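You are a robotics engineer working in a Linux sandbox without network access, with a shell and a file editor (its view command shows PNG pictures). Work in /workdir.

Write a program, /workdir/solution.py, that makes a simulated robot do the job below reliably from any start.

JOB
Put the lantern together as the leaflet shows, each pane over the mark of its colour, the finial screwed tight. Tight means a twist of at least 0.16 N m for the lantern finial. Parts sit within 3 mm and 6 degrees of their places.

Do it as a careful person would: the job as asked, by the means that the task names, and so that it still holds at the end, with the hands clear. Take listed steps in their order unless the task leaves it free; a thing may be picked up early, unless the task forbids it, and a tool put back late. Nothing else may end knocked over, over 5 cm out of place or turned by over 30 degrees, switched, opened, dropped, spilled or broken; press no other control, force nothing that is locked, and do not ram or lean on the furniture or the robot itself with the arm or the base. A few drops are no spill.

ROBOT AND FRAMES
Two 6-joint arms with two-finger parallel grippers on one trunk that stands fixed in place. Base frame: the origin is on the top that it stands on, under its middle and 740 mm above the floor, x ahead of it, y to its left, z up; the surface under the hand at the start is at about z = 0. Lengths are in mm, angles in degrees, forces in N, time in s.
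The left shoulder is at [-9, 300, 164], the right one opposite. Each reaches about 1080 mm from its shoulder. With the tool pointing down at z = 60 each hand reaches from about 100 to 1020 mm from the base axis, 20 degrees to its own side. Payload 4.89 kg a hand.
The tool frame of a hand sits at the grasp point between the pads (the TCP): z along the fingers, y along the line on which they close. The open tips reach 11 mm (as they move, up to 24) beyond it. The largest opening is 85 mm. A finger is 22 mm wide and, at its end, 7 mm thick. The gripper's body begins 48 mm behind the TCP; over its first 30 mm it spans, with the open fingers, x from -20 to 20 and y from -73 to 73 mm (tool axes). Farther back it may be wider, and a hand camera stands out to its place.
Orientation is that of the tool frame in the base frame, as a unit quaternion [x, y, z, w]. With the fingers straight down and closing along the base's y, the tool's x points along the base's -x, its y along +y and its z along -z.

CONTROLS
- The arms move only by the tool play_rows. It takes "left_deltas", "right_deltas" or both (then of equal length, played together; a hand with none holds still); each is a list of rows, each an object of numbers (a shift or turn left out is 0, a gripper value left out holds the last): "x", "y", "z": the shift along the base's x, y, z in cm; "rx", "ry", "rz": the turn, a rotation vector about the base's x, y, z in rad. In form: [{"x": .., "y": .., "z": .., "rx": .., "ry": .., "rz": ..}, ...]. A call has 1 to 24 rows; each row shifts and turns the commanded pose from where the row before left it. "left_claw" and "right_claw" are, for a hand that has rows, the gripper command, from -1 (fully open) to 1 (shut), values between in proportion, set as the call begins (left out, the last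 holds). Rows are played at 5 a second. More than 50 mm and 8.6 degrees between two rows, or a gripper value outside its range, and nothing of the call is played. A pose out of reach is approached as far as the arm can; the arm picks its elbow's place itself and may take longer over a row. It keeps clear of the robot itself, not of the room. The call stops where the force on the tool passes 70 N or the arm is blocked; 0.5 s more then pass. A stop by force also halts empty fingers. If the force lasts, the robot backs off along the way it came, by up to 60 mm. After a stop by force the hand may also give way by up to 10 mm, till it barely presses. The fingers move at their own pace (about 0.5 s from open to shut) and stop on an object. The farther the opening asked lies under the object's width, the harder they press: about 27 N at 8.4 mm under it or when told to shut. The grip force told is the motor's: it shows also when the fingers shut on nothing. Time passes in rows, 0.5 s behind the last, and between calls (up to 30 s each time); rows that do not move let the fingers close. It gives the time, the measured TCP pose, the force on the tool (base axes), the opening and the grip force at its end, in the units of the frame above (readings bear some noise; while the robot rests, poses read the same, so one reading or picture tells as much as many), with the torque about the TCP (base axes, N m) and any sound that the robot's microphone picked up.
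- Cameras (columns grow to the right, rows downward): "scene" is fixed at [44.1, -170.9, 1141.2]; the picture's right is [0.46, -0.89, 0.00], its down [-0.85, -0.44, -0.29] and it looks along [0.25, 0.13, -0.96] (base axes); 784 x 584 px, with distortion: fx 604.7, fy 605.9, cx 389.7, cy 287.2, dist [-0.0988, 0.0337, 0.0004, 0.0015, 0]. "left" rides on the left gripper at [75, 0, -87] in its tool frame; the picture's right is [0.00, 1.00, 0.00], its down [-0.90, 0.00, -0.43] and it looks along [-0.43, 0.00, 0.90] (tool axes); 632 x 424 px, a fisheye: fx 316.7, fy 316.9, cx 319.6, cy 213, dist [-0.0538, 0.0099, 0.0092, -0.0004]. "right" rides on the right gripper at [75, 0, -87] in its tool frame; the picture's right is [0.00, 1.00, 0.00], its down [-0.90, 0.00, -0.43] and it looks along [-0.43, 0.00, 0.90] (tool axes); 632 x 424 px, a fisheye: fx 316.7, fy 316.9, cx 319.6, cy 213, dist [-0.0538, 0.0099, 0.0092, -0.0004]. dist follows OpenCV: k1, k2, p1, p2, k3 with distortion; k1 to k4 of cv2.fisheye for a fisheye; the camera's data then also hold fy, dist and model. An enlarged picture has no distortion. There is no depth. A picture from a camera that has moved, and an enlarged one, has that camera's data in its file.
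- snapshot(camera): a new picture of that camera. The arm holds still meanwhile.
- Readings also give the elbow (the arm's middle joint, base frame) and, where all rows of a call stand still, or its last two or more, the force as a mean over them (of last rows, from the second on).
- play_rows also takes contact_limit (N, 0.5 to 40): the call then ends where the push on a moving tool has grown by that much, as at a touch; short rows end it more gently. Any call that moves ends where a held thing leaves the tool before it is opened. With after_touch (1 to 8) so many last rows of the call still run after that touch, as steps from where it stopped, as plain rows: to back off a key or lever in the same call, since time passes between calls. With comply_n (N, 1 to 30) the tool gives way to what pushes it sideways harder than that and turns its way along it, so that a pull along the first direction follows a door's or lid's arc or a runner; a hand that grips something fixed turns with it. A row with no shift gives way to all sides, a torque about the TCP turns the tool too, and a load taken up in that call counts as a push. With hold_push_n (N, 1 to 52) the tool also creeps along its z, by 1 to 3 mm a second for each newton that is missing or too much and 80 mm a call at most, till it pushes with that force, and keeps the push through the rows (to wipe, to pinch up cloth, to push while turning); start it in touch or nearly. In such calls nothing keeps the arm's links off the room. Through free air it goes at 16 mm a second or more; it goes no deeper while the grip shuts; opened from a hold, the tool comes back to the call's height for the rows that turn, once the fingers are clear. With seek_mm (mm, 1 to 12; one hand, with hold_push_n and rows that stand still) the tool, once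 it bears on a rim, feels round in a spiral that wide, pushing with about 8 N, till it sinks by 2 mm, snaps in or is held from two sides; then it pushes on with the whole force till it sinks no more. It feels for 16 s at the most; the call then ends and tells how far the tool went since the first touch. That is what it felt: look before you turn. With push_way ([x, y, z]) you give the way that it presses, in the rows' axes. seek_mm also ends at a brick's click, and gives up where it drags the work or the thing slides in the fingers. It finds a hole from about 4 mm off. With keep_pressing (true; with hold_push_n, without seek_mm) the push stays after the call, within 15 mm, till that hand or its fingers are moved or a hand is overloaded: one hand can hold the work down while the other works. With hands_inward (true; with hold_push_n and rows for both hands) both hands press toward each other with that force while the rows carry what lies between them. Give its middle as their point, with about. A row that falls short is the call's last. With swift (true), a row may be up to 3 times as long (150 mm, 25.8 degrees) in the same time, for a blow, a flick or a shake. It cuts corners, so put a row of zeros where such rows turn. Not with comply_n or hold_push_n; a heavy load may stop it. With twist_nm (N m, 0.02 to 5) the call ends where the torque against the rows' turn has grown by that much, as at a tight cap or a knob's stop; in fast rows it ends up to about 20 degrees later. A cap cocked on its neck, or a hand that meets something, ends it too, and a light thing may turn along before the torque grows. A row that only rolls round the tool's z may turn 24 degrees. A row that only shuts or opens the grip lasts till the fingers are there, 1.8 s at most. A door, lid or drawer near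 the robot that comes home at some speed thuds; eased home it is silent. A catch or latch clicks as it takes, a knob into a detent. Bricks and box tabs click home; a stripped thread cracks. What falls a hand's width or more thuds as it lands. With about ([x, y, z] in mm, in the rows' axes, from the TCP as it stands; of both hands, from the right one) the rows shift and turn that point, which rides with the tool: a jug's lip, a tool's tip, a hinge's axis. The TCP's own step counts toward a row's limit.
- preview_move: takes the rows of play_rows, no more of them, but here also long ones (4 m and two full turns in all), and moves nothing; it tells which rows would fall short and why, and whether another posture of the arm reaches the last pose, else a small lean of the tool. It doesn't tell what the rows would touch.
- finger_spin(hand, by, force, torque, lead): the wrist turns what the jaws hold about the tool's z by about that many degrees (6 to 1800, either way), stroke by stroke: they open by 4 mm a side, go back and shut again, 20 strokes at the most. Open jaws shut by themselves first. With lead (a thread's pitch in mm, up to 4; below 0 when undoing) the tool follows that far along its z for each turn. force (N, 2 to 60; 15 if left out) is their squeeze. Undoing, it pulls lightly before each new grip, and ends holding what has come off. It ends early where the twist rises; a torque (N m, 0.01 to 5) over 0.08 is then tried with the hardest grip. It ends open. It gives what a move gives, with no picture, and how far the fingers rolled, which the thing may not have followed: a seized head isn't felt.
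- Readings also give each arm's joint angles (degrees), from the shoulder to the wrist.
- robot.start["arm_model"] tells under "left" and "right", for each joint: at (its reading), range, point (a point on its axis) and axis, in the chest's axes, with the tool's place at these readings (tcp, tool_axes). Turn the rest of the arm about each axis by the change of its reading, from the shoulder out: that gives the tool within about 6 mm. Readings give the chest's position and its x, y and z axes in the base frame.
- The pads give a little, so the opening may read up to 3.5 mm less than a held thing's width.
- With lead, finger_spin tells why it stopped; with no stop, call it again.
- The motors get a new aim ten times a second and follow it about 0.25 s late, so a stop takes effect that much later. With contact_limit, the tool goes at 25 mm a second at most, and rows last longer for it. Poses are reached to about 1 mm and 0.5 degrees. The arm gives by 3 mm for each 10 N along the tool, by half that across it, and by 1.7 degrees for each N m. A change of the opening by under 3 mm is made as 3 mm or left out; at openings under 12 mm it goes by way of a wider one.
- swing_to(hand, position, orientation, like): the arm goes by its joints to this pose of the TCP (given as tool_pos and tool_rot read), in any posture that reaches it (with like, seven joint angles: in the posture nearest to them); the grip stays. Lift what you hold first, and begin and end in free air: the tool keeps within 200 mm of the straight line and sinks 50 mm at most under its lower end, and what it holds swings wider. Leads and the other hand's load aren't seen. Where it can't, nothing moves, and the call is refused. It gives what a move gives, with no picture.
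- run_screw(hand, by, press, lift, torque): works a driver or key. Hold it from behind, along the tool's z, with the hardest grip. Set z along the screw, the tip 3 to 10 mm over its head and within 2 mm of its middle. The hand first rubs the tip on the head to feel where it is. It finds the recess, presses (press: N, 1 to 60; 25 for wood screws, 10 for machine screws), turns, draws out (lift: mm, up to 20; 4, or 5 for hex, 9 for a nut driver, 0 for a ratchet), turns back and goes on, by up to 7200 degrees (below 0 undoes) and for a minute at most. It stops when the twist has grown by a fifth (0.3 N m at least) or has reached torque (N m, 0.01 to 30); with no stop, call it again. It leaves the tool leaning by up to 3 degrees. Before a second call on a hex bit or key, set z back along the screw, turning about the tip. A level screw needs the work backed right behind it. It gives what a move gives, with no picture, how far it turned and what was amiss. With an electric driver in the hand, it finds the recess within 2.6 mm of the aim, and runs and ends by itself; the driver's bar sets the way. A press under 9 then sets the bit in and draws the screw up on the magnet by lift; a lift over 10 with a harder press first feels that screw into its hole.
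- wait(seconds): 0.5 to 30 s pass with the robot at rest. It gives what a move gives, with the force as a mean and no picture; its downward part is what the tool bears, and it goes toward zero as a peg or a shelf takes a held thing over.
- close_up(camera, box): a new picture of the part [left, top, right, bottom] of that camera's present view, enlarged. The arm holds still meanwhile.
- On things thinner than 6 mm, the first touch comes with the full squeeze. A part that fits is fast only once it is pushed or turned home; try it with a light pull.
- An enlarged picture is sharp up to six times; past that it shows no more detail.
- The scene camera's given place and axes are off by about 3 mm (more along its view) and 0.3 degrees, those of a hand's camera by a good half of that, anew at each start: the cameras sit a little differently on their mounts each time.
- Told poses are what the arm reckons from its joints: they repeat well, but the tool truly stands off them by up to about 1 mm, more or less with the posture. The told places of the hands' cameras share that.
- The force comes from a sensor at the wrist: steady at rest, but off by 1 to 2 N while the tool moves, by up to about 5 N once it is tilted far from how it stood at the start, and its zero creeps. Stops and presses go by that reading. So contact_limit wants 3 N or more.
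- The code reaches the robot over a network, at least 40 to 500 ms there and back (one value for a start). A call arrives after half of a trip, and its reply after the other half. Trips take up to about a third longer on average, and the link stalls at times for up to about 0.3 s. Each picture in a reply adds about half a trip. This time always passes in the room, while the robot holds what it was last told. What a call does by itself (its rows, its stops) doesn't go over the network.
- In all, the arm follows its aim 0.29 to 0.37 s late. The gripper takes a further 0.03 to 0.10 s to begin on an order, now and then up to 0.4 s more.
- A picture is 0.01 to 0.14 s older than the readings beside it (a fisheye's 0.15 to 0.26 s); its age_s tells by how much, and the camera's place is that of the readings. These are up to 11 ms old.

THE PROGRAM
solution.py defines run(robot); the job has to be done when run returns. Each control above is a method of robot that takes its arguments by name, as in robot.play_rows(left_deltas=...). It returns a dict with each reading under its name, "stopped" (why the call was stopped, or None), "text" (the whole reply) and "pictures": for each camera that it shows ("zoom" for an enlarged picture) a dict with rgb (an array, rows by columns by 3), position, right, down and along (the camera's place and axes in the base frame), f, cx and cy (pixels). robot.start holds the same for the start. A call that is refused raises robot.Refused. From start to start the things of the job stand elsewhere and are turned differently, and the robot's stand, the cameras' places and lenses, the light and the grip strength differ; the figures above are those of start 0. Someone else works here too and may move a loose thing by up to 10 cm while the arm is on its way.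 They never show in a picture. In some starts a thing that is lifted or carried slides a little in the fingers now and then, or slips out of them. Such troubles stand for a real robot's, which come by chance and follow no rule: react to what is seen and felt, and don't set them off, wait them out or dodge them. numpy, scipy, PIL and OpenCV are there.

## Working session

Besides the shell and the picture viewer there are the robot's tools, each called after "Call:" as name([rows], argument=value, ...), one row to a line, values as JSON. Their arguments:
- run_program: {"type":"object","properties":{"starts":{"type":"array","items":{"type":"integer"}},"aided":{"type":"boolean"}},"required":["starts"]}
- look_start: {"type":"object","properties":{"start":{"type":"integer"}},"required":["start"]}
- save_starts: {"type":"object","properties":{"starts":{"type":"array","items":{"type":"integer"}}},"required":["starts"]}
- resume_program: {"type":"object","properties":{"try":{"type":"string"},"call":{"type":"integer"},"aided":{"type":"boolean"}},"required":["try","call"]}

Start 0 reads:
t: 0.0
left_tool_pos: [560.1, -22.1, 332.7]
left_tool_rot: [0.001, 1.0, 0.0, 0.0]
left_force: [0.0, 0.0, 0.0]
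left_ft_torque: [0.0, 0.0, 0.0]
left_width: 85.2
left_grip_force: 0.1
left_joint angles: [29.9, 22.5, 0.0, 64.9, 87.3, 89.9, 29.8]
left_elbow: [197.1, 333.1, 557.0]
right_tool_pos: [498.9, -465.1, 255.6]
right_tool_rot: [0.0, 1.0, 0.0, 0.001]
right_force: [0.0, 0.0, 0.0]
right_ft_torque: [0.0, 0.0, 0.0]
right_width: 85.2
right_grip_force: 0.0
right_joint angles: [-23.6, -8.4, 0.0, 111.2, 102.8, 89.9, -23.6]
right_elbow: [6.1, -389.1, 584.0]
chest position: [-0.1, -0.1, 164.0]
chest axes: [[1.0, 0.0004, 0.0], [-0.0004, 1.0, 0.0], [0.0, 0.0, 1.0]]
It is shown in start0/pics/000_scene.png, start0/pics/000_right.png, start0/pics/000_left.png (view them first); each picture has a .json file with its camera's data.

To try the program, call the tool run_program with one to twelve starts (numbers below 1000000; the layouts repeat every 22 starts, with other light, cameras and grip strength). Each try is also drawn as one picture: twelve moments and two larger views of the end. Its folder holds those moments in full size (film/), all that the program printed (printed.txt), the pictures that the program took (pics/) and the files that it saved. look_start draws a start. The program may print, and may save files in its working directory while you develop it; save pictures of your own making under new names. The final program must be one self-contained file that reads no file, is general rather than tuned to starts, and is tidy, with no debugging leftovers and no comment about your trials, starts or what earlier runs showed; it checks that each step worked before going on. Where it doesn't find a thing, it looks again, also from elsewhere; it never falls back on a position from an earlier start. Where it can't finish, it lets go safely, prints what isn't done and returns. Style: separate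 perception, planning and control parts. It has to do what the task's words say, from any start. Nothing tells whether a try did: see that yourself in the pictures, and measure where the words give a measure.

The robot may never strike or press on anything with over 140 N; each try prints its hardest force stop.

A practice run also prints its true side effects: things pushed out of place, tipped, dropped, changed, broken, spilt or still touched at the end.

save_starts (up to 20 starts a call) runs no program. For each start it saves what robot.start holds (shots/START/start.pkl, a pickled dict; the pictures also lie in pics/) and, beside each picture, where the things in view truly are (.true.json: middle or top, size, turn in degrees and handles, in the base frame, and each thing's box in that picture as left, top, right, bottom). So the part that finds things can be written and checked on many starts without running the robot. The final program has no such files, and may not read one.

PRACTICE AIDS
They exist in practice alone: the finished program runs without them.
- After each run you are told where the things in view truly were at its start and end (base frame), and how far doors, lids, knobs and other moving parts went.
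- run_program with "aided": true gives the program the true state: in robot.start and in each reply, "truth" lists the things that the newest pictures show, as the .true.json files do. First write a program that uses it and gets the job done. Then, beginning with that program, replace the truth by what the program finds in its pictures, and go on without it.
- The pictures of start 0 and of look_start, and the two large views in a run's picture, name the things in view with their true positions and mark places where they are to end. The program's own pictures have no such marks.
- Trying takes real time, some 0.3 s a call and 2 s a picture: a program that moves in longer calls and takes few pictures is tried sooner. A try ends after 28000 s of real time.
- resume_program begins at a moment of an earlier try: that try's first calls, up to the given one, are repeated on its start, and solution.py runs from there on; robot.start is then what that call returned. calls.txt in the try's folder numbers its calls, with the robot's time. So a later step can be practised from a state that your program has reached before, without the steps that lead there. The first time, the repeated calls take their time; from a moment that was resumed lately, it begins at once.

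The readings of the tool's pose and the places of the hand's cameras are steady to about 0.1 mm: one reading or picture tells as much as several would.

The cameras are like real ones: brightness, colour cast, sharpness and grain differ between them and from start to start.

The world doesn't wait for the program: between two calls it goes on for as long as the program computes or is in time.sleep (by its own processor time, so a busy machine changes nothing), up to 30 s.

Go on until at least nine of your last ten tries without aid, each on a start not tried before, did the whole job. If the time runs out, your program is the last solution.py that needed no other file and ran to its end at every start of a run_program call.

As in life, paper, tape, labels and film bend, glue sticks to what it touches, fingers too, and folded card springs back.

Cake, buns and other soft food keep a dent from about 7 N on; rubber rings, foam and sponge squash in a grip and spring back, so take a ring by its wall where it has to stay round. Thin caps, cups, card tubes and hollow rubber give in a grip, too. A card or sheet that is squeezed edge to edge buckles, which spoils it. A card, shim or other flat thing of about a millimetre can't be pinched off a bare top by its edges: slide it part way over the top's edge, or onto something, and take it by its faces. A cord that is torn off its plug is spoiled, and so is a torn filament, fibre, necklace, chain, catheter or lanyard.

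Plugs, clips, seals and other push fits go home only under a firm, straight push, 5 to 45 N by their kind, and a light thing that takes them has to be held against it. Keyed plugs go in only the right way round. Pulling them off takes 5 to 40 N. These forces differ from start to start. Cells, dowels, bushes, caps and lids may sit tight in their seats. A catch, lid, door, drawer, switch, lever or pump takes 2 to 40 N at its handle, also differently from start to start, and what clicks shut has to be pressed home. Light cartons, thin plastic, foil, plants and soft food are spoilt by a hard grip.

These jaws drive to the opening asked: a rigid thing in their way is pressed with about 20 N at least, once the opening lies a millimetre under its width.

```bash
cd /workdir; ls -laR . | head -50; nproc; free -g; python3 -c "import numpy, scipy, cv2, PIL; print(numpy.__version__, scipy.__version__, cv2.__version__, PIL.__version__)"; python3 --version
```

```text
.:
total 16
drwxr-xr-x  4 agent agent 4096 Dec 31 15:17 .
drwxr-xr-x 22 root  root  4096 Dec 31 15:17 ..
drwxr-xr-x  2 agent agent 4096 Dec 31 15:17 pics
drwxr-xr-x  3 agent agent 4096 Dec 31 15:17 start0

./pics:
total 8
drwxr-xr-x 2 agent agent 4096 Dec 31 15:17 .
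drwxr-xr-x 4 agent agent 4096 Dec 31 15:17 ..

./start0:
total 12
drwxr-xr-x 3 agent agent 4096 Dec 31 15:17 .
drwxr-xr-x 4 agent agent 4096 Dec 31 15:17 ..
drwxr-xr-x 2 agent agent 4096 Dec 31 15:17 pics

./start0/pics:
total 1332
drwxr-xr-x 2 agent agent   4096 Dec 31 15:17 .
drwxr-xr-x 3 agent agent   4096 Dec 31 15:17 ..
-rw-r--r-- 1 agent agent    271 Jan  1  1970 000_left.json
-rw-r--r-- 1 agent agent 313394 Jan  1  1970 000_left.png
-rw-r--r-- 1 agent agent    270 Jan  1  1970 000_right.json
-rw-r--r-- 1 agent agent 333742 Jan  1  1970 000_right.png
-rw-r--r-- 1 agent agent    274 Jan  1  1970 000_scene.json
-rw-r--r-- 1 agent agent 688394 Jan  1  1970 000_scene.png
2
               total        used        free      shared  buff/cache   available
Mem:               3           0           3           0           0           3
Swap:              0           0           0
2.3.5 1.16.1 4.12.0 12.3.0
Python 3.13.15
```

View /workdir/start0/pics/000_scene.png

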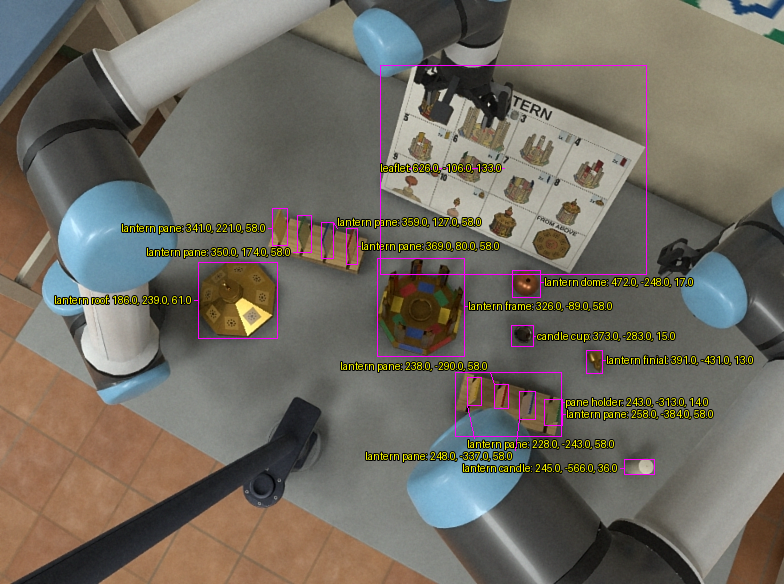

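View /workdir/start0/pics/000_right.png

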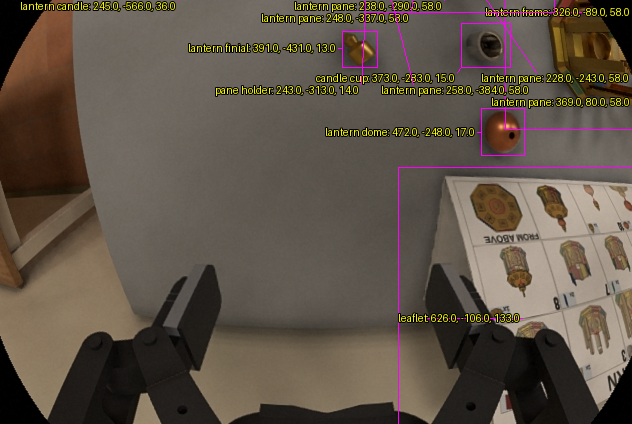

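View /workdir/start0/pics/000_left.png

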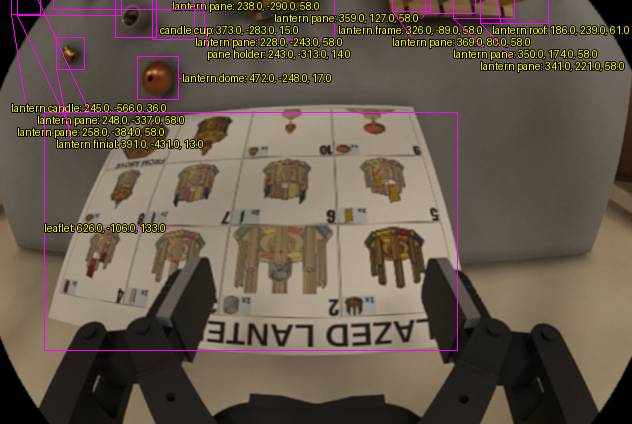

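Call:
save_starts(starts=[0,1,2,3,4,5,6,7,8,9,10,11,12,13,14,15,16,17,18,19])

```text
shots/0: start.pkl, pics/000_scene.true.json, pics/000_right.true.json, pics/000_left.true.json
shots/1: start.pkl, pics/000_scene.true.json, pics/000_right.true.json, pics/000_left.true.json
shots/2: start.pkl, pics/000_scene.true.json, pics/000_right.true.json, pics/000_left.true.json
shots/3: start.pkl, pics/000_scene.true.json, pics/000_right.true.json, pics/000_left.true.json
shots/4: start.pkl, pics/000_scene.true.json, pics/000_right.true.json, pics/000_left.true.json
shots/5: start.pkl, pics/000_scene.true.json, pics/000_right.true.json, pics/000_left.true.json
shots/6: start.pkl, pics/000_scene.true.json, pics/000_right.true.json, pics/000_left.true.json
shots/7: start.pkl, pics/000_scene.true.json, pics/000_right.true.json, pics/000_left.true.json
shots/8: start.pkl, pics/000_scene.true.json, pics/000_right.true.json, pics/000_left.true.json
shots/9: start.pkl, pics/000_scene.true.json, pics/000_right.true.json, pics/000_left.true.json
shots/10: start.pkl, pics/000_scene.true.json, pics/000_right.true.json, pics/000_left.true.json
shots/11: start.pkl, pics/000_scene.true.json, pics/000_right.true.json, pics/000_left.true.json
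shots/12: start.pkl, pics/000_scene.true.json, pics/000_right.true.json, pics/000_left.true.json
shots/13: start.pkl, pics/000_scene.true.json, pics/000_right.true.json, pics/000_left.true.json
shots/14: start.pkl, pics/000_scene.true.json, pics/000_right.true.json, pics/000_left.true.json
shots/15: start.pkl, pics/000_scene.true.json, pics/000_right.true.json, pics/000_left.true.json
shots/16: start.pkl, pics/000_scene.true.json, pics/000_right.true.json, pics/000_left.true.json
shots/17: start.pkl, pics/000_scene.true.json, pics/000_right.true.json, pics/000_left.true.json
shots/18: start.pkl, pics/000_scene.true.json, pics/000_right.true.json, pics/000_left.true.json
shots/19: start.pkl, pics/000_scene.true.json, pics/000_right.true.json, pics/000_left.true.json
```

```bash
cd /workdir; cat start0/pics/*.json; ls shots shots/0 shots/0/pics; cat shots/0/pics/*scene*.true.json
```

```text
{"position": [485.1, -22.5, 419.8], "right": [0.0026, 1.0, -0.0015], "down": [0.9027, -0.0017, 0.4303], "along": [0.4303, -0.0025, -0.9027], "f": 316.7, "cx": 319.6, "cy": 213.0, "fy": 316.9, "dist": [-0.0538, 0.0099, 0.0092, -0.0004], "model": "fisheye", "age_s": 0.176}{"position": [423.6, -464.5, 342.7], "right": [0.0006, 1.0, -0.0003], "down": [0.902, -0.0004, 0.4318], "along": [0.4318, -0.0006, -0.902], "f": 316.7, "cx": 319.6, "cy": 213.0, "fy": 316.9, "dist": [-0.0538, 0.0099, 0.0092, -0.0004], "model": "fisheye", "age_s": 0.179}{"position": [44.1, -170.9, 1141.2], "right": [0.4614, -0.8872, 0.0], "down": [-0.8503, -0.4422, -0.2855], "along": [0.2533, 0.1317, -0.9584], "f": 604.7, "cx": 389.7, "cy": 287.2, "fy": 605.9, "dist": [-0.0988, 0.0337, 0.0004, 0.0015, 0], "model": "radial", "age_s": 0.021}shots:
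0
1
10
11
12
13
14
15
16
17
18
19
2
3
4
5
6
7
8
9

shots/0:
pics
start.pkl

shots/0/pics:
000_left.json
000_left.png
000_left.true.json
000_right.json
000_right.png
000_right.true.json
000_scene.json
000_scene.png
000_scene.true.json
{"time_s": 0.0, "things": [{"name": "lantern frame", "centre": [326.0, -89.0, 58.0], "size": [156.0, 156.0, 116.0], "yaw": 148.0, "tilt": 0, "foot_top_z": [0.0, 116.0], "box": [377, 258, 464, 356]}, {"name": "lantern pane", "centre": [238.0, -290.0, 58.0], "size": [40.0, 4.0, 91.0], "yaw": 12.0, "tilt": 0, "foot_top_z": [12.0, 103.0], "box": [494, 384, 508, 408]}, {"name": "lantern pane", "centre": [359.0, 127.0, 58.0], "size": [40.0, 4.0, 91.0], "yaw": 11.0, "tilt": 0, "foot_top_z": [12.0, 103.0], "box": [321, 222, 333, 258]}, {"name": "lantern roof", "centre": [186.0, 239.0, 61.0], "size": [146.0, 146.0, 121.0], "yaw": -156.0, "tilt": 0, "foot_top_z": [0.0, 121.0], "box": [198, 262, 277, 338]}, {"name": "lantern pane", "centre": [369.0, 80.0, 58.0], "size": [40.0, 4.0, 91.0], "yaw": 11.0, "tilt": 0, "foot_top_z": [12.0, 103.0], "box": [346, 228, 357, 264]}, {"name": "lantern pane", "centre": [228.0, -243.0, 58.0], "size": [40.0, 4.0, 91.0], "yaw": 12.0, "tilt": 0, "foot_top_z": [12.0, 103.0], "box": [467, 377, 481, 405]}, {"name": "lantern candle", "centre": [245.0, -566.0, 36.0], "size": [26.0, 26.0, 71.0], "yaw": 7.0, "tilt": 0, "foot_top_z": [0.0, 71.0], "box": [624, 459, 654, 474]}, {"name": "lantern pane", "centre": [350.0, 174.0, 58.0], "size": [40.0, 4.0, 91.0], "yaw": 11.0, "tilt": 0, "foot_top_z": [12.0, 103.0], "box": [297, 215, 311, 252]}, {"name": "lantern pane", "centre": [248.0, -337.0, 58.0], "size": [40.0, 4.0, 91.0], "yaw": 12.0, "tilt": 0, "foot_top_z": [12.0, 103.0], "box": [519, 391, 535, 419]}, {"name": "lantern pane",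 "centre": [341.0, 221.0, 58.0], "size": [40.0, 4.0, 91.0], "yaw": 11.0, "tilt": 0, "foot_top_z": [12.0, 103.0], "box": [272, 208, 287, 245]}, {"name": "candle cup", "centre": [373.0, -283.0, 15.0], "size": [36.0, 36.0, 30.0], "yaw": -28.0, "tilt": 0, "foot_top_z": [0.0, 30.0], "box": [511, 325, 533, 346]}, {"name": "lantern dome", "centre": [472.0, -248.0, 17.0], "size": [51.0, 48.0, 34.0], "yaw": -145.0, "tilt": 0, "foot_top_z": [0.0, 34.0], "box": [512, 270, 540, 297]}, {"name": "lantern pane", "centre": [258.0, -384.0, 58.0], "size": [40.0, 4.0, 91.0], "yaw": 12.0, "tilt": 0, "foot_top_z": [12.0, 103.0], "box": [544, 399, 562, 425]}, {"name": "lantern finial", "centre": [391.0, -431.0, 13.0], "size": [26.0, 26.0, 39.0], "yaw": -137.0, "tilt": 90, "foot_top_z": [0.0, 26.0], "box": [586, 350, 602, 373]}, {"name": "leaflet", "centre": [626.0, -106.0, 133.0], "size": [420.0, 193.0, 265.0], "yaw": -89.0, "tilt": 0, "foot_top_z": [0.0, 265.0], "box": [380, 65, 646, 274]}, {"name": "pane holder", "centre": [243.0, -313.0, 14.0], "size": [184.0, 68.0, 28.0], "yaw": -78.0, "tilt": 0, "foot_top_z": [0.0, 28.0], "box": [455, 372, 561, 436]}]}
```

Call:
save_starts(starts=[20,21,22,23,24,25,26,27,28,29,30,31,32,33,34,35,36,37,38,39])

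```text
shots/20: start.pkl, pics/000_scene.true.json, pics/000_right.true.json, pics/000_left.true.json
shots/21: start.pkl, pics/000_scene.true.json, pics/000_right.true.json, pics/000_left.true.json
shots/22: start.pkl, pics/000_scene.true.json, pics/000_right.true.json, pics/000_left.true.json
shots/23: start.pkl, pics/000_scene.true.json, pics/000_right.true.json, pics/000_left.true.json
shots/24: start.pkl, pics/000_scene.true.json, pics/000_right.true.json, pics/000_left.true.json
shots/25: start.pkl, pics/000_scene.true.json, pics/000_right.true.json, pics/000_left.true.json
shots/26: start.pkl, pics/000_scene.true.json, pics/000_right.true.json, pics/000_left.true.json
shots/27: start.pkl, pics/000_scene.true.json, pics/000_right.true.json, pics/000_left.true.json
shots/28: start.pkl, pics/000_scene.true.json, pics/000_right.true.json, pics/000_left.true.json
shots/29: start.pkl, pics/000_scene.true.json, pics/000_right.true.json, pics/000_left.true.json
shots/30: start.pkl, pics/000_scene.true.json, pics/000_right.true.json, pics/000_left.true.json
shots/31: start.pkl, pics/000_scene.true.json, pics/000_right.true.json, pics/000_left.true.json
shots/32: start.pkl, pics/000_scene.true.json, pics/000_right.true.json, pics/000_left.true.json
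shots/33: start.pkl, pics/000_scene.true.json, pics/000_right.true.json, pics/000_left.true.json
shots/34: start.pkl, pics/000_scene.true.json, pics/000_right.true.json, pics/000_left.true.json
shots/35: start.pkl, pics/000_scene.true.json, pics/000_right.true.json, pics/000_left.true.json
shots/36: start.pkl, pics/000_scene.true.json, pics/000_right.true.json, pics/000_left.true.json
shots/37: start.pkl, pics/000_scene.true.json, pics/000_right.true.json, pics/000_left.true.json
shots/38: start.pkl, pics/000_scene.true.json, pics/000_right.true.json, pics/000_left.true.json
shots/39: start.pkl, pics/000_scene.true.json, pics/000_right.true.json, pics/000_left.true.json
```

```bash
cd /workdir; python3 -c "
import pickle, numpy as np
d=pickle.load(open('shots/0/start.pkl','rb'))
for k,v in d.items():
    if k=='pictures':
        for c,p in v.items():
            print(c,{a:(b if a!='rgb' else b.shape) for a,b in p.items()})
    else: print(k,':',v)
"
python3 -c "
from PIL import Image
for k in range(4):
    W=Image.new('RGB',(784*3,584*2))
    for i in range(6):
        s=k*6+i
        if s>21: break
        import os
        p=f'shots/{s}/pics/000_scene.png'
        if os.path.exists(p): W.paste(Image.open(p),((i%3)*784,(i//3)*584))
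    W.save(f'pics/scenes{k}.png')
"
```

```text
stopped : None
text : t: 0.0
left_tool_pos: [560.1, -22.1, 332.7]
left_tool_rot: [0.001, 1.0, 0.0, 0.0]
left_force: [0.0, 0.0, 0.0]
left_ft_torque: [0.0, 0.0, 0.0]
left_width: 85.2
left_grip_force: 0.1
left_joint angles: [29.9, 22.5, 0.0, 64.9, 87.3, 89.9, 29.8]
left_elbow: [197.1, 333.1, 557.0]
right_tool_pos: [498.9, -465.1, 255.6]
right_tool_rot: [0.0, 1.0, 0.0, 0.001]
right_force: [0.0, 0.0, 0.0]
right_ft_torque: [0.0, 0.0, 0.0]
right_width: 85.2
right_grip_force: 0.0
right_joint angles: [-23.6, -8.4, 0.0, 111.2, 102.8, 89.9, -23.6]
right_elbow: [6.1, -389.1, 584.0]
chest position: [-0.1, -0.1, 164.0]
chest axes: [[1.0, 0.0004, 0.0], [-0.0004, 1.0, 0.0], [0.0, 0.0, 1.0]]
t : 0.0
left_tool_pos : [560.1, -22.1, 332.7]
left_tool_rot : [0.001, 1.0, 0.0, 0.0]
left_force : [0.0, 0.0, 0.0]
left_ft_torque : [0.0, 0.0, 0.0]
left_width : 85.2
left_grip_force : 0.1
left_joint angles : [29.9, 22.5, 0.0, 64.9, 87.3, 89.9, 29.8]
left_elbow : [197.1, 333.1, 557.0]
right_tool_pos : [498.9, -465.1, 255.6]
right_tool_rot : [0.0, 1.0, 0.0, 0.001]
right_force : [0.0, 0.0, 0.0]
right_ft_torque : [0.0, 0.0, 0.0]
right_width : 85.2
right_grip_force : 0.0
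right_joint angles : [-23.6, -8.4, 0.0, 111.2, 102.8, 89.9, -23.6]
right_elbow : [6.1, -389.1, 584.0]
chest position : [-0.1, -0.1, 164.0]
chest axes : [[1.0, 0.0004, 0.0], [-0.0004, 1.0, 0.0], [0.0, 0.0, 1.0]]
scene {'position': array([  44.1, -170.9, 1141.2]), 'right': array([ 0.4614, -0.8872,  0.    ]), 'down': array([-0.8503, -0.4422, -0.2855]), 'along': array([ 0.2533,  0.1317, -0.9584]), 'f': 604.7, 'cx': 389.7, 'cy': 287.2, 'fy': 605.9, 'dist': array([-0.0988,  0.0337,  0.0004,  0.0015,  0.    ]), 'model': 'radial', 'age_s': 0.021, 'rgb': (584, 784, 3)}
right {'position': array([ 423.6, -464.5,  342.7]), 'right': array([ 6.e-04,  1.e+00, -3.e-04]), 'down': array([ 9.020e-01, -4.000e-04,  4.318e-01]), 'along': array([ 4.318e-01, -6.000e-04, -9.020e-01]), 'f': 316.7, 'cx': 319.6, 'cy': 213.0, 'fy': 316.9, 'dist': array([-0.0538,  0.0099,  0.0092, -0.0004]), 'model': 'fisheye', 'age_s': 0.179, 'rgb': (424, 632, 3)}
left {'position': array([485.1, -22.5, 419.8]), 'right': array([ 0.0026,  1.    , -0.0015]), 'down': array([ 0.9027, -0.0017,  0.4303]), 'along': array([ 0.4303, -0.0025, -0.9027]), 'f': 316.7, 'cx': 319.6, 'cy': 213.0, 'fy': 316.9, 'dist': array([-0.0538,  0.0099,  0.0092, -0.0004]), 'model': 'fisheye', 'age_s': 0.176, 'rgb': (424, 632, 3)}
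arm_model : {'left': {'at': [29.91, 22.49, 0.0, 64.88, 87.35, 89.95, 29.79], 'range': [[-170.0, 170.0], [-95.0, 112.0], [0.0, 0.0], [2.0, 164.0], [-66.0, 273.0], [-170.0, 170.0], [-175.0, 175.0]], 'point': [[60.0, 420.0, 0.0], [-8.8, 300.4, 0.0], [-8.8, 300.4, 0.0], [197.4, 332.9, 392.7], [536.9, 137.6, 410.7], [473.5, 27.5, 410.7], [560.2, -22.4, 310.7]], 'axis': [[0.0, 0.0, -1.0], [0.4986, 0.8668, 0.0], [0.0, 0.0, 0.0], [0.4986, 0.8668, 0.0], [-0.4986, -0.8668, 0.0], [0.8668, -0.4986, -0.0004], [0.0008, 0.0006, 1.0]], 'slides': [False, False, False, False, False, False, False], 'tcp': [560.0, -22.5, 168.6], 'tool_axes': [[-1.0, 0.0021, 0.0008], [0.0021, 1.0, -0.0006], [-0.0008, -0.0006, -1.0]]}, 'right': {'at': [-23.62, -8.41, 0.0, 111.21, 102.84, 89.93, -23.6], 'range': [[-170.0, 170.0], [-95.0, 112.0], [0.0, 0.0], [2.0, 164.0], [-66.0, 273.0], [-170.0, 170.0], [-175.0, 175.0]], 'point': [[60.0, -420.0, 0.0], [115.3, -293.6, 0.0], [115.3, -293.6, 0.0], [5.9, -388.7, 420.5], [356.1, -541.9, 333.6], [407.0, -425.5, 333.6], [498.7, -465.5, 233.6]], 'axis': [[0.0, 0.0, 1.0], [0.4007, 0.9162, 0.0], [0.0, 0.0, 0.0], [0.4007, 0.9162, 0.0], [-0.4007, -0.9162, 0.0], [-0.9162, 0.4007, -0.0006], [0.001, 0.0009, -1.0]], 'slides': [False, False, False, False, False, False, False], 'tcp': [498.9, -465.4, 91.6], 'tool_axes': [[-1.0, 0.0003, -0.001], [0.0003, 1.0, 0.0009], [0.001, 0.0009, -1.0]]}}
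```

```bash
cd /workdir; python3 -c "
from PIL import Image
for k in range(4):
    W=Image.new('RGB',(784*3,584*2))
    for i in range(6):
        s=k*6+i
        p=f'shots/{s}/pics/000_scene.png'
        W.paste(Image.open(p),((i%3)*784,(i//3)*584))
    W.save(f'pics/scenes{k}.png')
"
```

```text
(no output)
```

View /workdir/pics/scenes0.png

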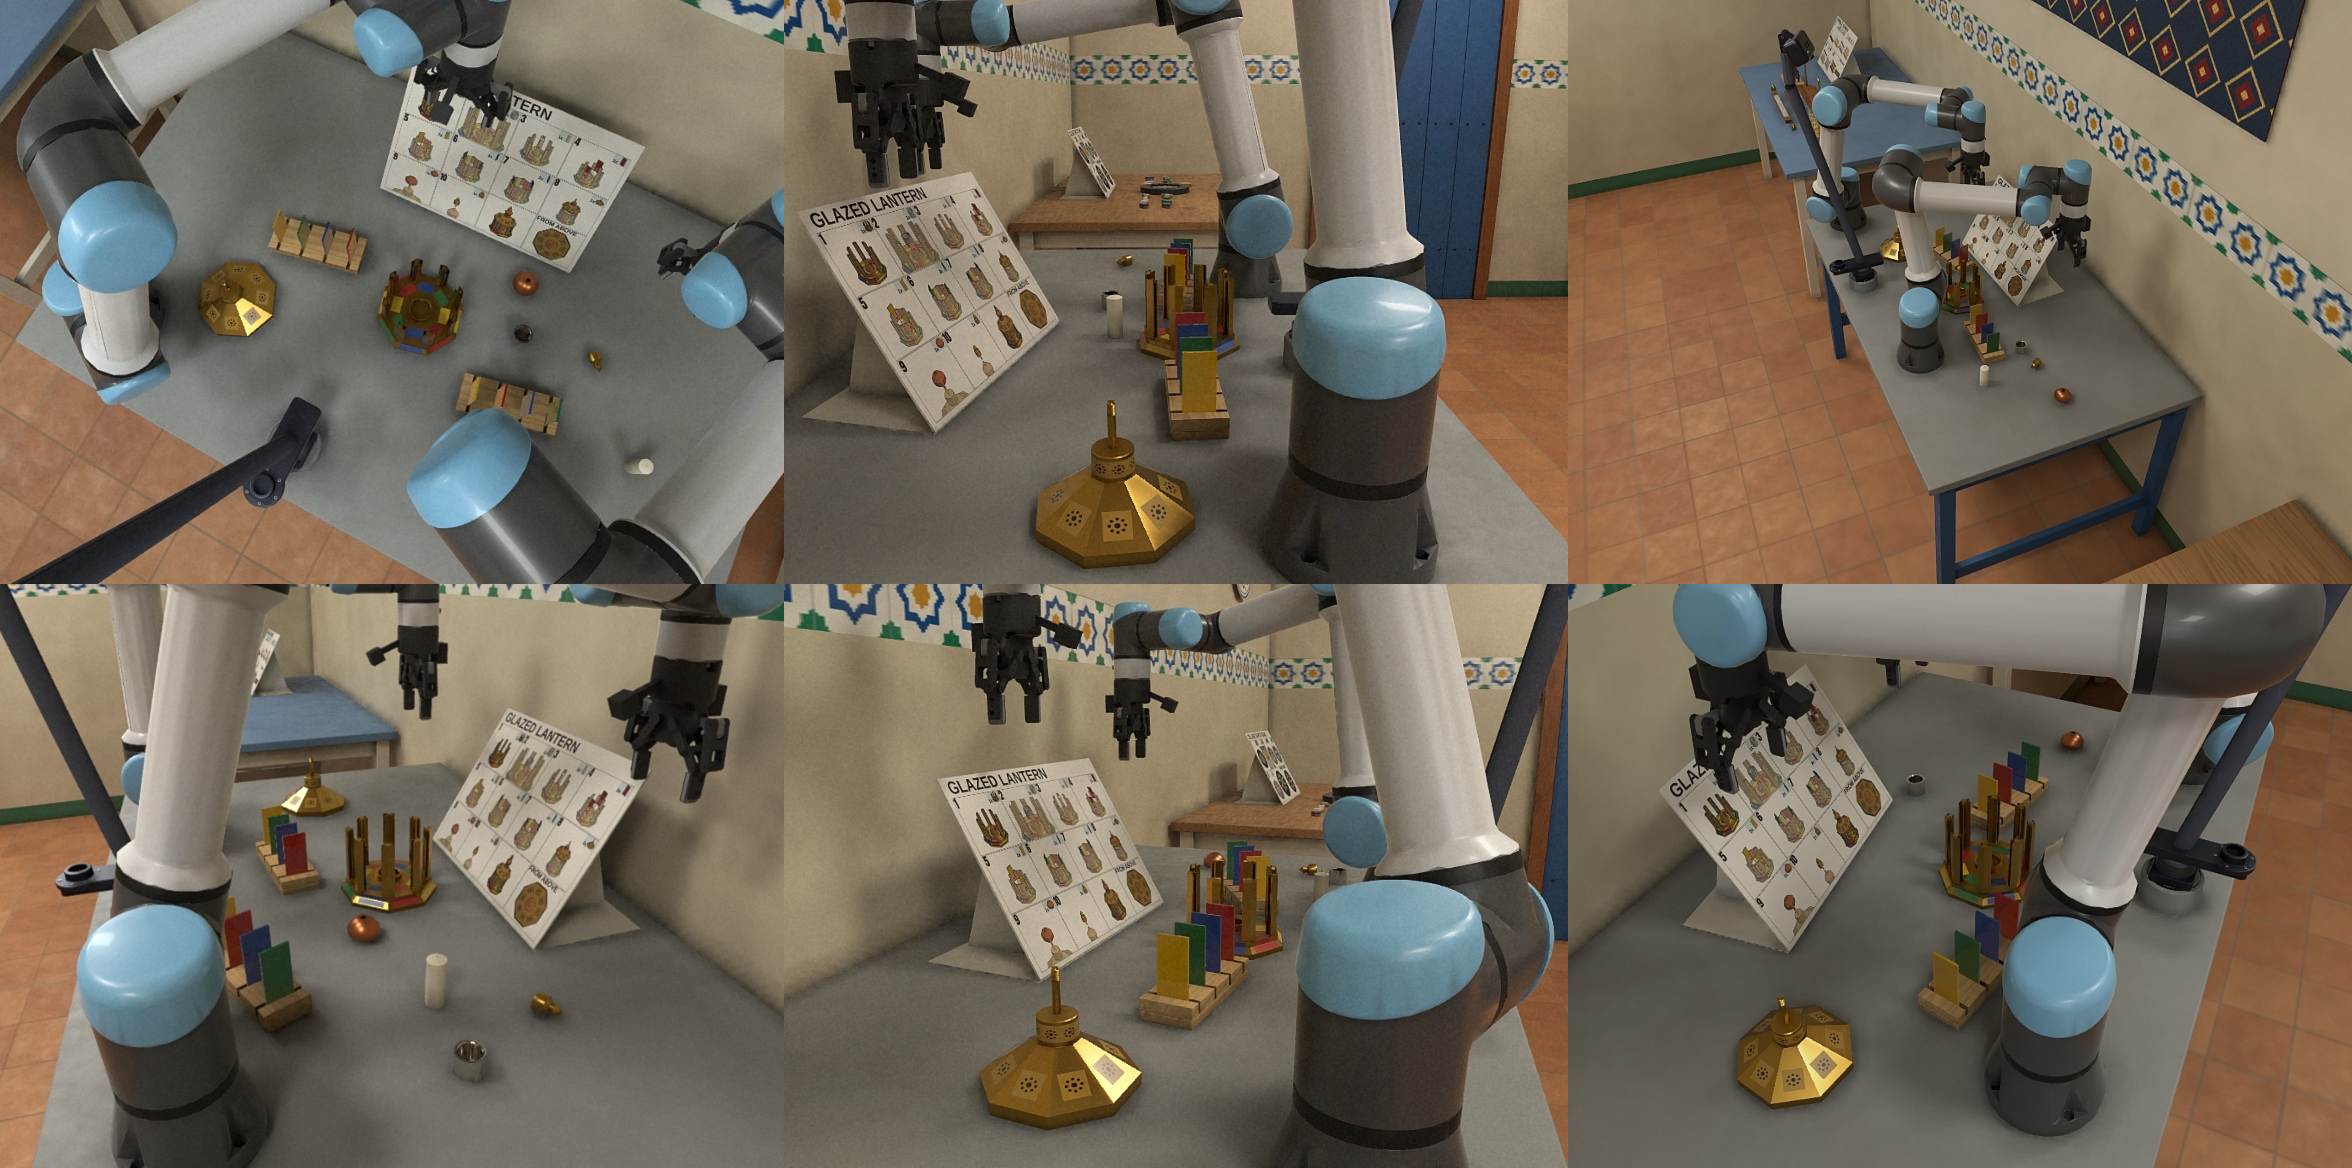

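View /workdir/pics/scenes1.png

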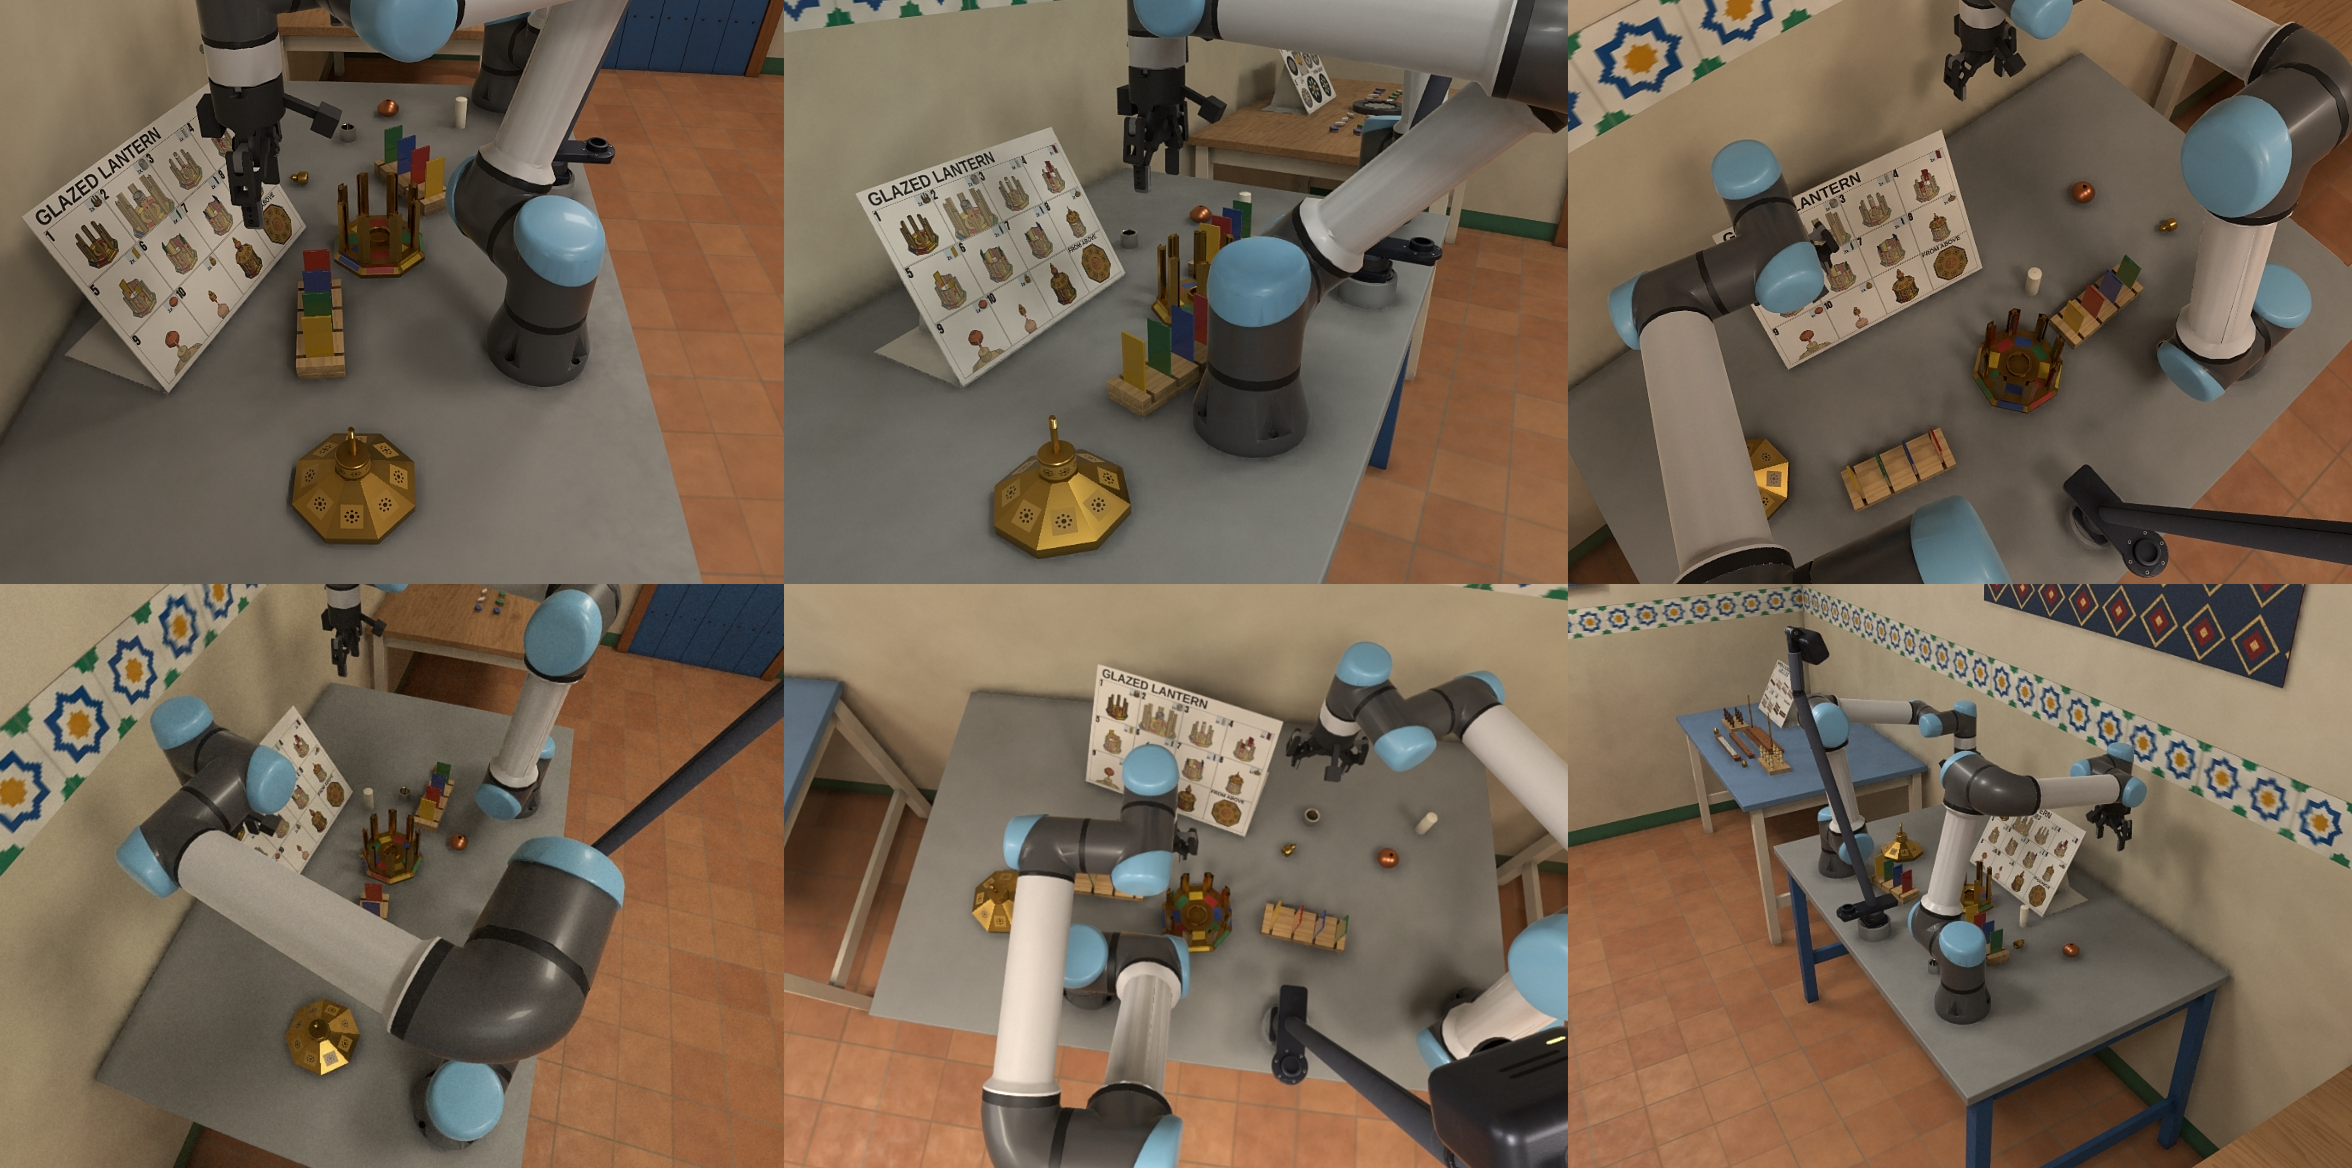

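```bash
cd /workdir; cat > truth.py <<'E'
import json,glob,pickle
def things(s):
    out=[]
    for c in ('scene','left','right'):
        for t in json.load(open(f'shots/{s}/pics/000_{c}.true.json'))['things']:
            if not any(o['name']==t['name'] and o['centre']==t['centre'] for o in out): out.append(t)
    return out
if __name__=='__main__':
    for s in range(24):
        d=pickle.load(open(f'shots/{s}/start.pkl','rb'))
        print('==',s,d['left_tool_pos'],d['right_tool_pos'],d['chest position'], d['arm_model']['left']['point'][0],d['arm_model']['right']['point'][0])
        print('  ','; '.join(f"{t['name'].replace('lantern ','')} {[int(v) for v in t['centre']]} y{int(t['yaw'])}"+(f" t{t['tilt']}" if t['tilt'] else '') for t in sorted(things(s),key=lambda t:t['name']) if t['name']!='lantern pane'))
E
python3 truth.py
```

```text
== 0 [560.1, -22.1, 332.7] [498.9, -465.1, 255.6] [-0.1, -0.1, 164.0] [60.0, 420.0, 0.0] [60.0, -420.0, 0.0]
   candle cup [373, -283, 15] y-28; candle [245, -566, 36] y7; dome [472, -248, 17] y-145; finial [391, -431, 13] y-137 t90; frame [326, -89, 58] y148; roof [186, 239, 61] y-156; leaflet [626, -106, 133] y-89; pane holder [243, -313, 14] y-78
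== 1 [546.2, 127.5, 301.0] [653.6, -282.1, 272.2] [0.0, 0.0, 163.8] [60.0, 420.0, 0.0] [60.0, -420.0, 0.0]
   candle cup [328, -290, 15] y-146; candle [309, -133, 36] y-14; finial [326, -610, 13] y41 t90; frame [188, -96, 58] y95; roof [272, 370, 61] y97; leaflet [549, -13, 133] y-102
== 2 [381.2, -74.3, 349.2] [491.2, -524.3, 345.3] [-0.1, -0.0, 164.1] [60.0, 420.0, 0.0] [60.0, -420.0, 0.0]
   candle cup [364, -516, 15] y56; candle [196, -604, 36] y70; dome [387, -745, 17] y-25; finial [371, -599, 13] y-151 t90; frame [286, -203, 58] y-144; roof [186, 151, 61] y0; leaflet [531, -102, 133] y-86; pane holder [345, 20, 14] y-76
== 3 [523.6, 203.0, 269.3] [670.2, -300.5, 269.4] [-0.1, 0.3, 163.7] [60.0, 420.0, 0.0] [60.0, -420.0, 0.0]
   candle cup [362, -426, 15] y-70; candle [369, -303, 36] y153; dome [323, -125, 17] y-3; finial [497, -372, 13] y-56 t90; frame [404, 7, 58] y4; roof [359, 456, 61] y-108; leaflet [648, -33, 133] y-91; pane holder [243, 133, 14] y-82
== 4 [559.2, 44.2, 347.1] [609.1, -497.1, 263.0] [0.0, -0.1, 163.9] [60.0, 420.0, 0.0] [60.0, -420.0, 0.0]
   candle cup [187, -581, 15] y129; candle [196, -361, 36] y25; dome [472, -647, 17] y51; finial [258, -634, 13] y-7 t90; frame [304, -140, 58] y58; roof [355, 335, 61] y87; leaflet [585, -106, 133] y-93; pane holder [336, -376, 14] y-62
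== 5 [471.2, 378.2, 331.0] [474.7, -3.6, 298.2] [0.0, 0.0, 163.9] [60.0, 420.0, 0.0] [60.0, -420.0, 0.0]
   candle cup [519, -87, 15] y-39; candle [198, -367, 36] y54; dome [300, -390, 17] y-73; finial [115, -183, 13] y64 t90; frame [287, 85, 58] y-95; roof [363, 527, 61] y-8; leaflet [607, 186, 133] y-82; pane holder [336, -118, 14] y-101
== 6 [423.0, 478.2, 290.1] [388.6, 11.5, 353.4] [0.0, 0.0, 164.0] [60.0, 420.0, 0.0] [60.0, -420.0, 0.0]
   candle cup [414, -194, 15] y87; candle [166, -269, 36] y171; dome [334, -322, 17] y4; finial [493, -6, 13] y-3 t90; frame [313, 198, 58] y6; roof [305, 673, 61] y93; leaflet [607, 317, 133] y-108; pane holder [385, 410, 14] y-81
== 7 [260.4, 288.4, 264.8] [387.7, 21.9, 334.8] [0.0, -0.1, 164.2] [60.0, 420.0, 0.0] [60.0, -420.0, 0.0]
   candle cup [489, -9, 15] y-163; candle [324, -238, 36] y141; dome [416, -206, 17] y170; finial [85, -2, 13] y-136 t90; frame [243, 174, 58] y-86; roof [193, 654, 61] y84; leaflet [530, 323, 133] y-93; pane holder [194, 383, 14] y-106
== 8 [537.3, 161.4, 261.5] [669.4, -311.9, 267.2] [0.1, 0.2, 164.0] [60.0, 420.0, 0.0] [60.0, -420.0, 0.0]
   candle cup [129, -306, 15] y25; candle [385, -209, 36] y134; dome [479, -443, 17] y-113; finial [309, -515, 13] y100 t90; frame [280, -78, 58] y82; roof [423, 419, 61] y-126; leaflet [610, 26, 133] y-99; pane holder [273, 201, 14] y-105
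== 9 [537.8, 159.5, 338.6] [547.5, -427.3, 343.5] [0.1, -0.1, 164.0] [60.0, 420.0, 0.0] [60.0, -420.0, 0.0]
   candle cup [368, -331, 15] y-6; candle [455, -266, 36] y150; dome [183, -211, 17] y-103; finial [300, -448, 13] y88 t90; frame [343, -117, 58] y-8; roof [350, 364, 61] y-94; leaflet [639, -108, 133] y-97; pane holder [327, 101, 14] y-78
== 10 [251.3, 296.1, 277.7] [475.6, 4.6, 278.3] [-0.2, -0.1, 164.1] [60.0, 420.0, 0.0] [60.0, -420.0, 0.0]
   candle cup [499, -39, 15] y178; candle [510, -313, 36] y9; dome [417, -226, 17] y-39; finial [412, 8, 13] y-43 t90; frame [218, 208, 58] y55; roof [200, 649, 61] y7; leaflet [578, 296, 133] y-104; pane holder [275, 425, 14] y-90
== 11 [487.0, 278.6, 267.0] [653.4, -282.2, 271.8] [-0.0, 0.0, 164.0] [60.0, 420.0, 0.0] [60.0, -420.0, 0.0]
   candle cup [66, -254, 15] y-52; candle [415, -198, 36] y-141; dome [450, -387, 17] y103; finial [343, -281, 13] y17 t90; frame [344, 3, 58] y99; roof [301, 410, 61] y-62; leaflet [579, 17, 133] y-89; pane holder [161, 192, 14] y-78
== 12 [465.6, -92.6, 295.9] [439.9, -577.2, 306.5] [0.0, 0.0, 164.2] [60.0, 420.0, 0.0] [60.0, -420.0, 0.0]
   candle cup [496, -605, 15] y-154; candle [75, -671, 36] y6; dome [412, -527, 17] y-66; finial [144, -582, 13] y-28 t90; frame [235, -156, 58] y13; roof [270, 374, 61] y-117; leaflet [509, -173, 133] y-84; pane holder [293, -371, 14] y-53
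== 13 [450.9, 605.9, 288.9] [386.7, 37.8, 343.3] [-0.1, 0.2, 163.9] [60.0, 420.0, 0.0] [60.0, -420.0, 0.0]
   candle cup [175, -337, 15] y118; candle [373, -248, 36] y125; dome [256, -236, 17] y96; finial [75, -161, 13] y122 t90; frame [257, 118, 58] y95; roof [300, 623, 61] y-24; leaflet [518, 67, 133] y-85; pane holder [230, -92, 14] y-90
== 14 [636.4, 276.2, 288.0] [501.2, -253.3, 277.4] [-0.0, -0.1, 164.2] [60.0, 420.0, 0.0] [60.0, -420.0, 0.0]
   candle cup [337, -337, 15] y133; candle [204, -411, 36] y-81; dome [527, -378, 17] y96; finial [422, -150, 13] y55 t90; frame [203, -9, 58] y1; roof [328, 397, 61] y-94; leaflet [578, -85, 133] y-86; pane holder [214, -235, 14] y-109
== 15 [553.6, 92.8, 266.1] [608.7, -420.5, 347.5] [0.2, 0.0, 163.9] [60.0, 420.0, 0.0] [60.0, -420.0, 0.0]
   candle cup [301, -551, 15] y111; candle [380, -342, 36] y100; dome [380, -254, 17] y11; finial [350, -487, 13] y172 t90; frame [350, -89, 58] y-61; roof [252, 408, 61] y-31; leaflet [583, -186, 133] y-86
== 16 [508.6, 381.4, 312.3] [558.1, -60.4, 279.2] [0.1, 0.0, 163.9] [60.0, 420.0, 0.0] [60.0, -420.0, 0.0]
   candle [150, -108, 36] y52; dome [323, -572, 17] y-174; finial [306, -428, 13] y-59 t90; frame [223, 18, 58] y-88; roof [213, 363, 61] y73; leaflet [641, 27, 133] y-86; pane holder [334, -173, 14] y-91; pane holder [387, 202, 14] y-97
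== 17 [613.2, 440.1, 325.1] [551.2, -103.9, 303.0] [-0.0, 0.0, 164.0] [60.0, 420.0, 0.0] [60.0, -420.0, 0.0]
   candle cup [196, -355, 15] y158; candle [327, -257, 36] y-23; dome [355, -461, 17] y172; finial [334, -345, 13] y-37 t90; frame [356, 42, 58] y-104; roof [360, 551, 61] y-178; leaflet [574, -59, 133] y-92
== 18 [537.4, 163.3, 350.9] [489.4, -274.4, 353.2] [0.1, -0.1, 164.1] [60.0, 420.0, 0.0] [60.0, -420.0, 0.0]
   candle cup [416, -220, 15] y-97; candle [279, -425, 36] y-174; dome [232, -557, 17] y-168; finial [117, -210, 13] y141 t90; frame [324, -61, 58] y23; roof [319, 423, 61] y76; leaflet [596, -156, 133] y-86; pane holder [381, 167, 14] y-119
== 19 [491.7, 593.8, 318.5] [386.1, 44.8, 335.0] [0.0, 0.1, 163.9] [60.0, 420.0, 0.0] [60.0, -420.0, 0.0]
   candle cup [375, -86, 15] y26; candle [360, 22, 36] y-94; dome [312, -192, 17] y53; finial [267, -297, 13] y-33 t90; frame [336, 207, 58] y-109; roof [220, 687, 61] y-71; leaflet [613, 167, 133] y-84; pane holder [373, 418, 14] y-53
== 20 [396.4, 556.2, 289.6] [474.3, 21.6, 307.5] [0.0, 0.1, 164.1] [60.0, 420.0, 0.0] [60.0, -420.0, 0.0]
   candle cup [106, -255, 15] y-161; candle [185, -287, 36] y-93; dome [274, -377, 17] y142; finial [450, -117, 13] y177 t90; frame [238, 114, 58] y76; roof [311, 629, 61] y-99; leaflet [625, 198, 133] y-97; pane holder [250, 351, 14] y-76
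== 21 [639.8, 96.2, 255.3] [513.6, -390.8, 317.8] [-0.1, 0.1, 164.1] [60.0, 420.0, 0.0] [60.0, -420.0, 0.0]
   candle cup [205, -316, 15] y27; candle [385, -318, 36] y22; dome [323, -616, 17] y-71; finial [280, -471, 13] y-6 t90; frame [270, -105, 58] y-145; roof [230, 420, 61] y-166; leaflet [559, -208, 133] y-83; pane holder [298, -323, 14] y-93
== 22 [473.3, 34.7, 297.6] [443.8, -505.5, 349.7] [-0.0, 0.0, 163.9] [60.0, 420.0, 0.0] [60.0, -420.0, 0.0]
   candle cup [373, -283, 15] y-28; candle [245, -566, 36] y7; dome [472, -248, 17] y-145; finial [391, -431, 13] y-137 t90; frame [326, -89, 58] y148; roof [186, 239, 61] y-156; leaflet [626, -106, 133] y-89; pane holder [355, 150, 14] y-79
== 23 [566.8, 203.1, 312.2] [653.6, -282.0, 271.9] [0.0, 0.1, 164.0] [60.0, 420.0, 0.0] [60.0, -420.0, 0.0]
   candle cup [328, -290, 15] y-146; candle [309, -133, 36] y-14; finial [326, -610, 13] y41 t90; frame [188, -96, 58] y95; roof [272, 370, 61] y97; leaflet [549, -13, 133] y-102
```

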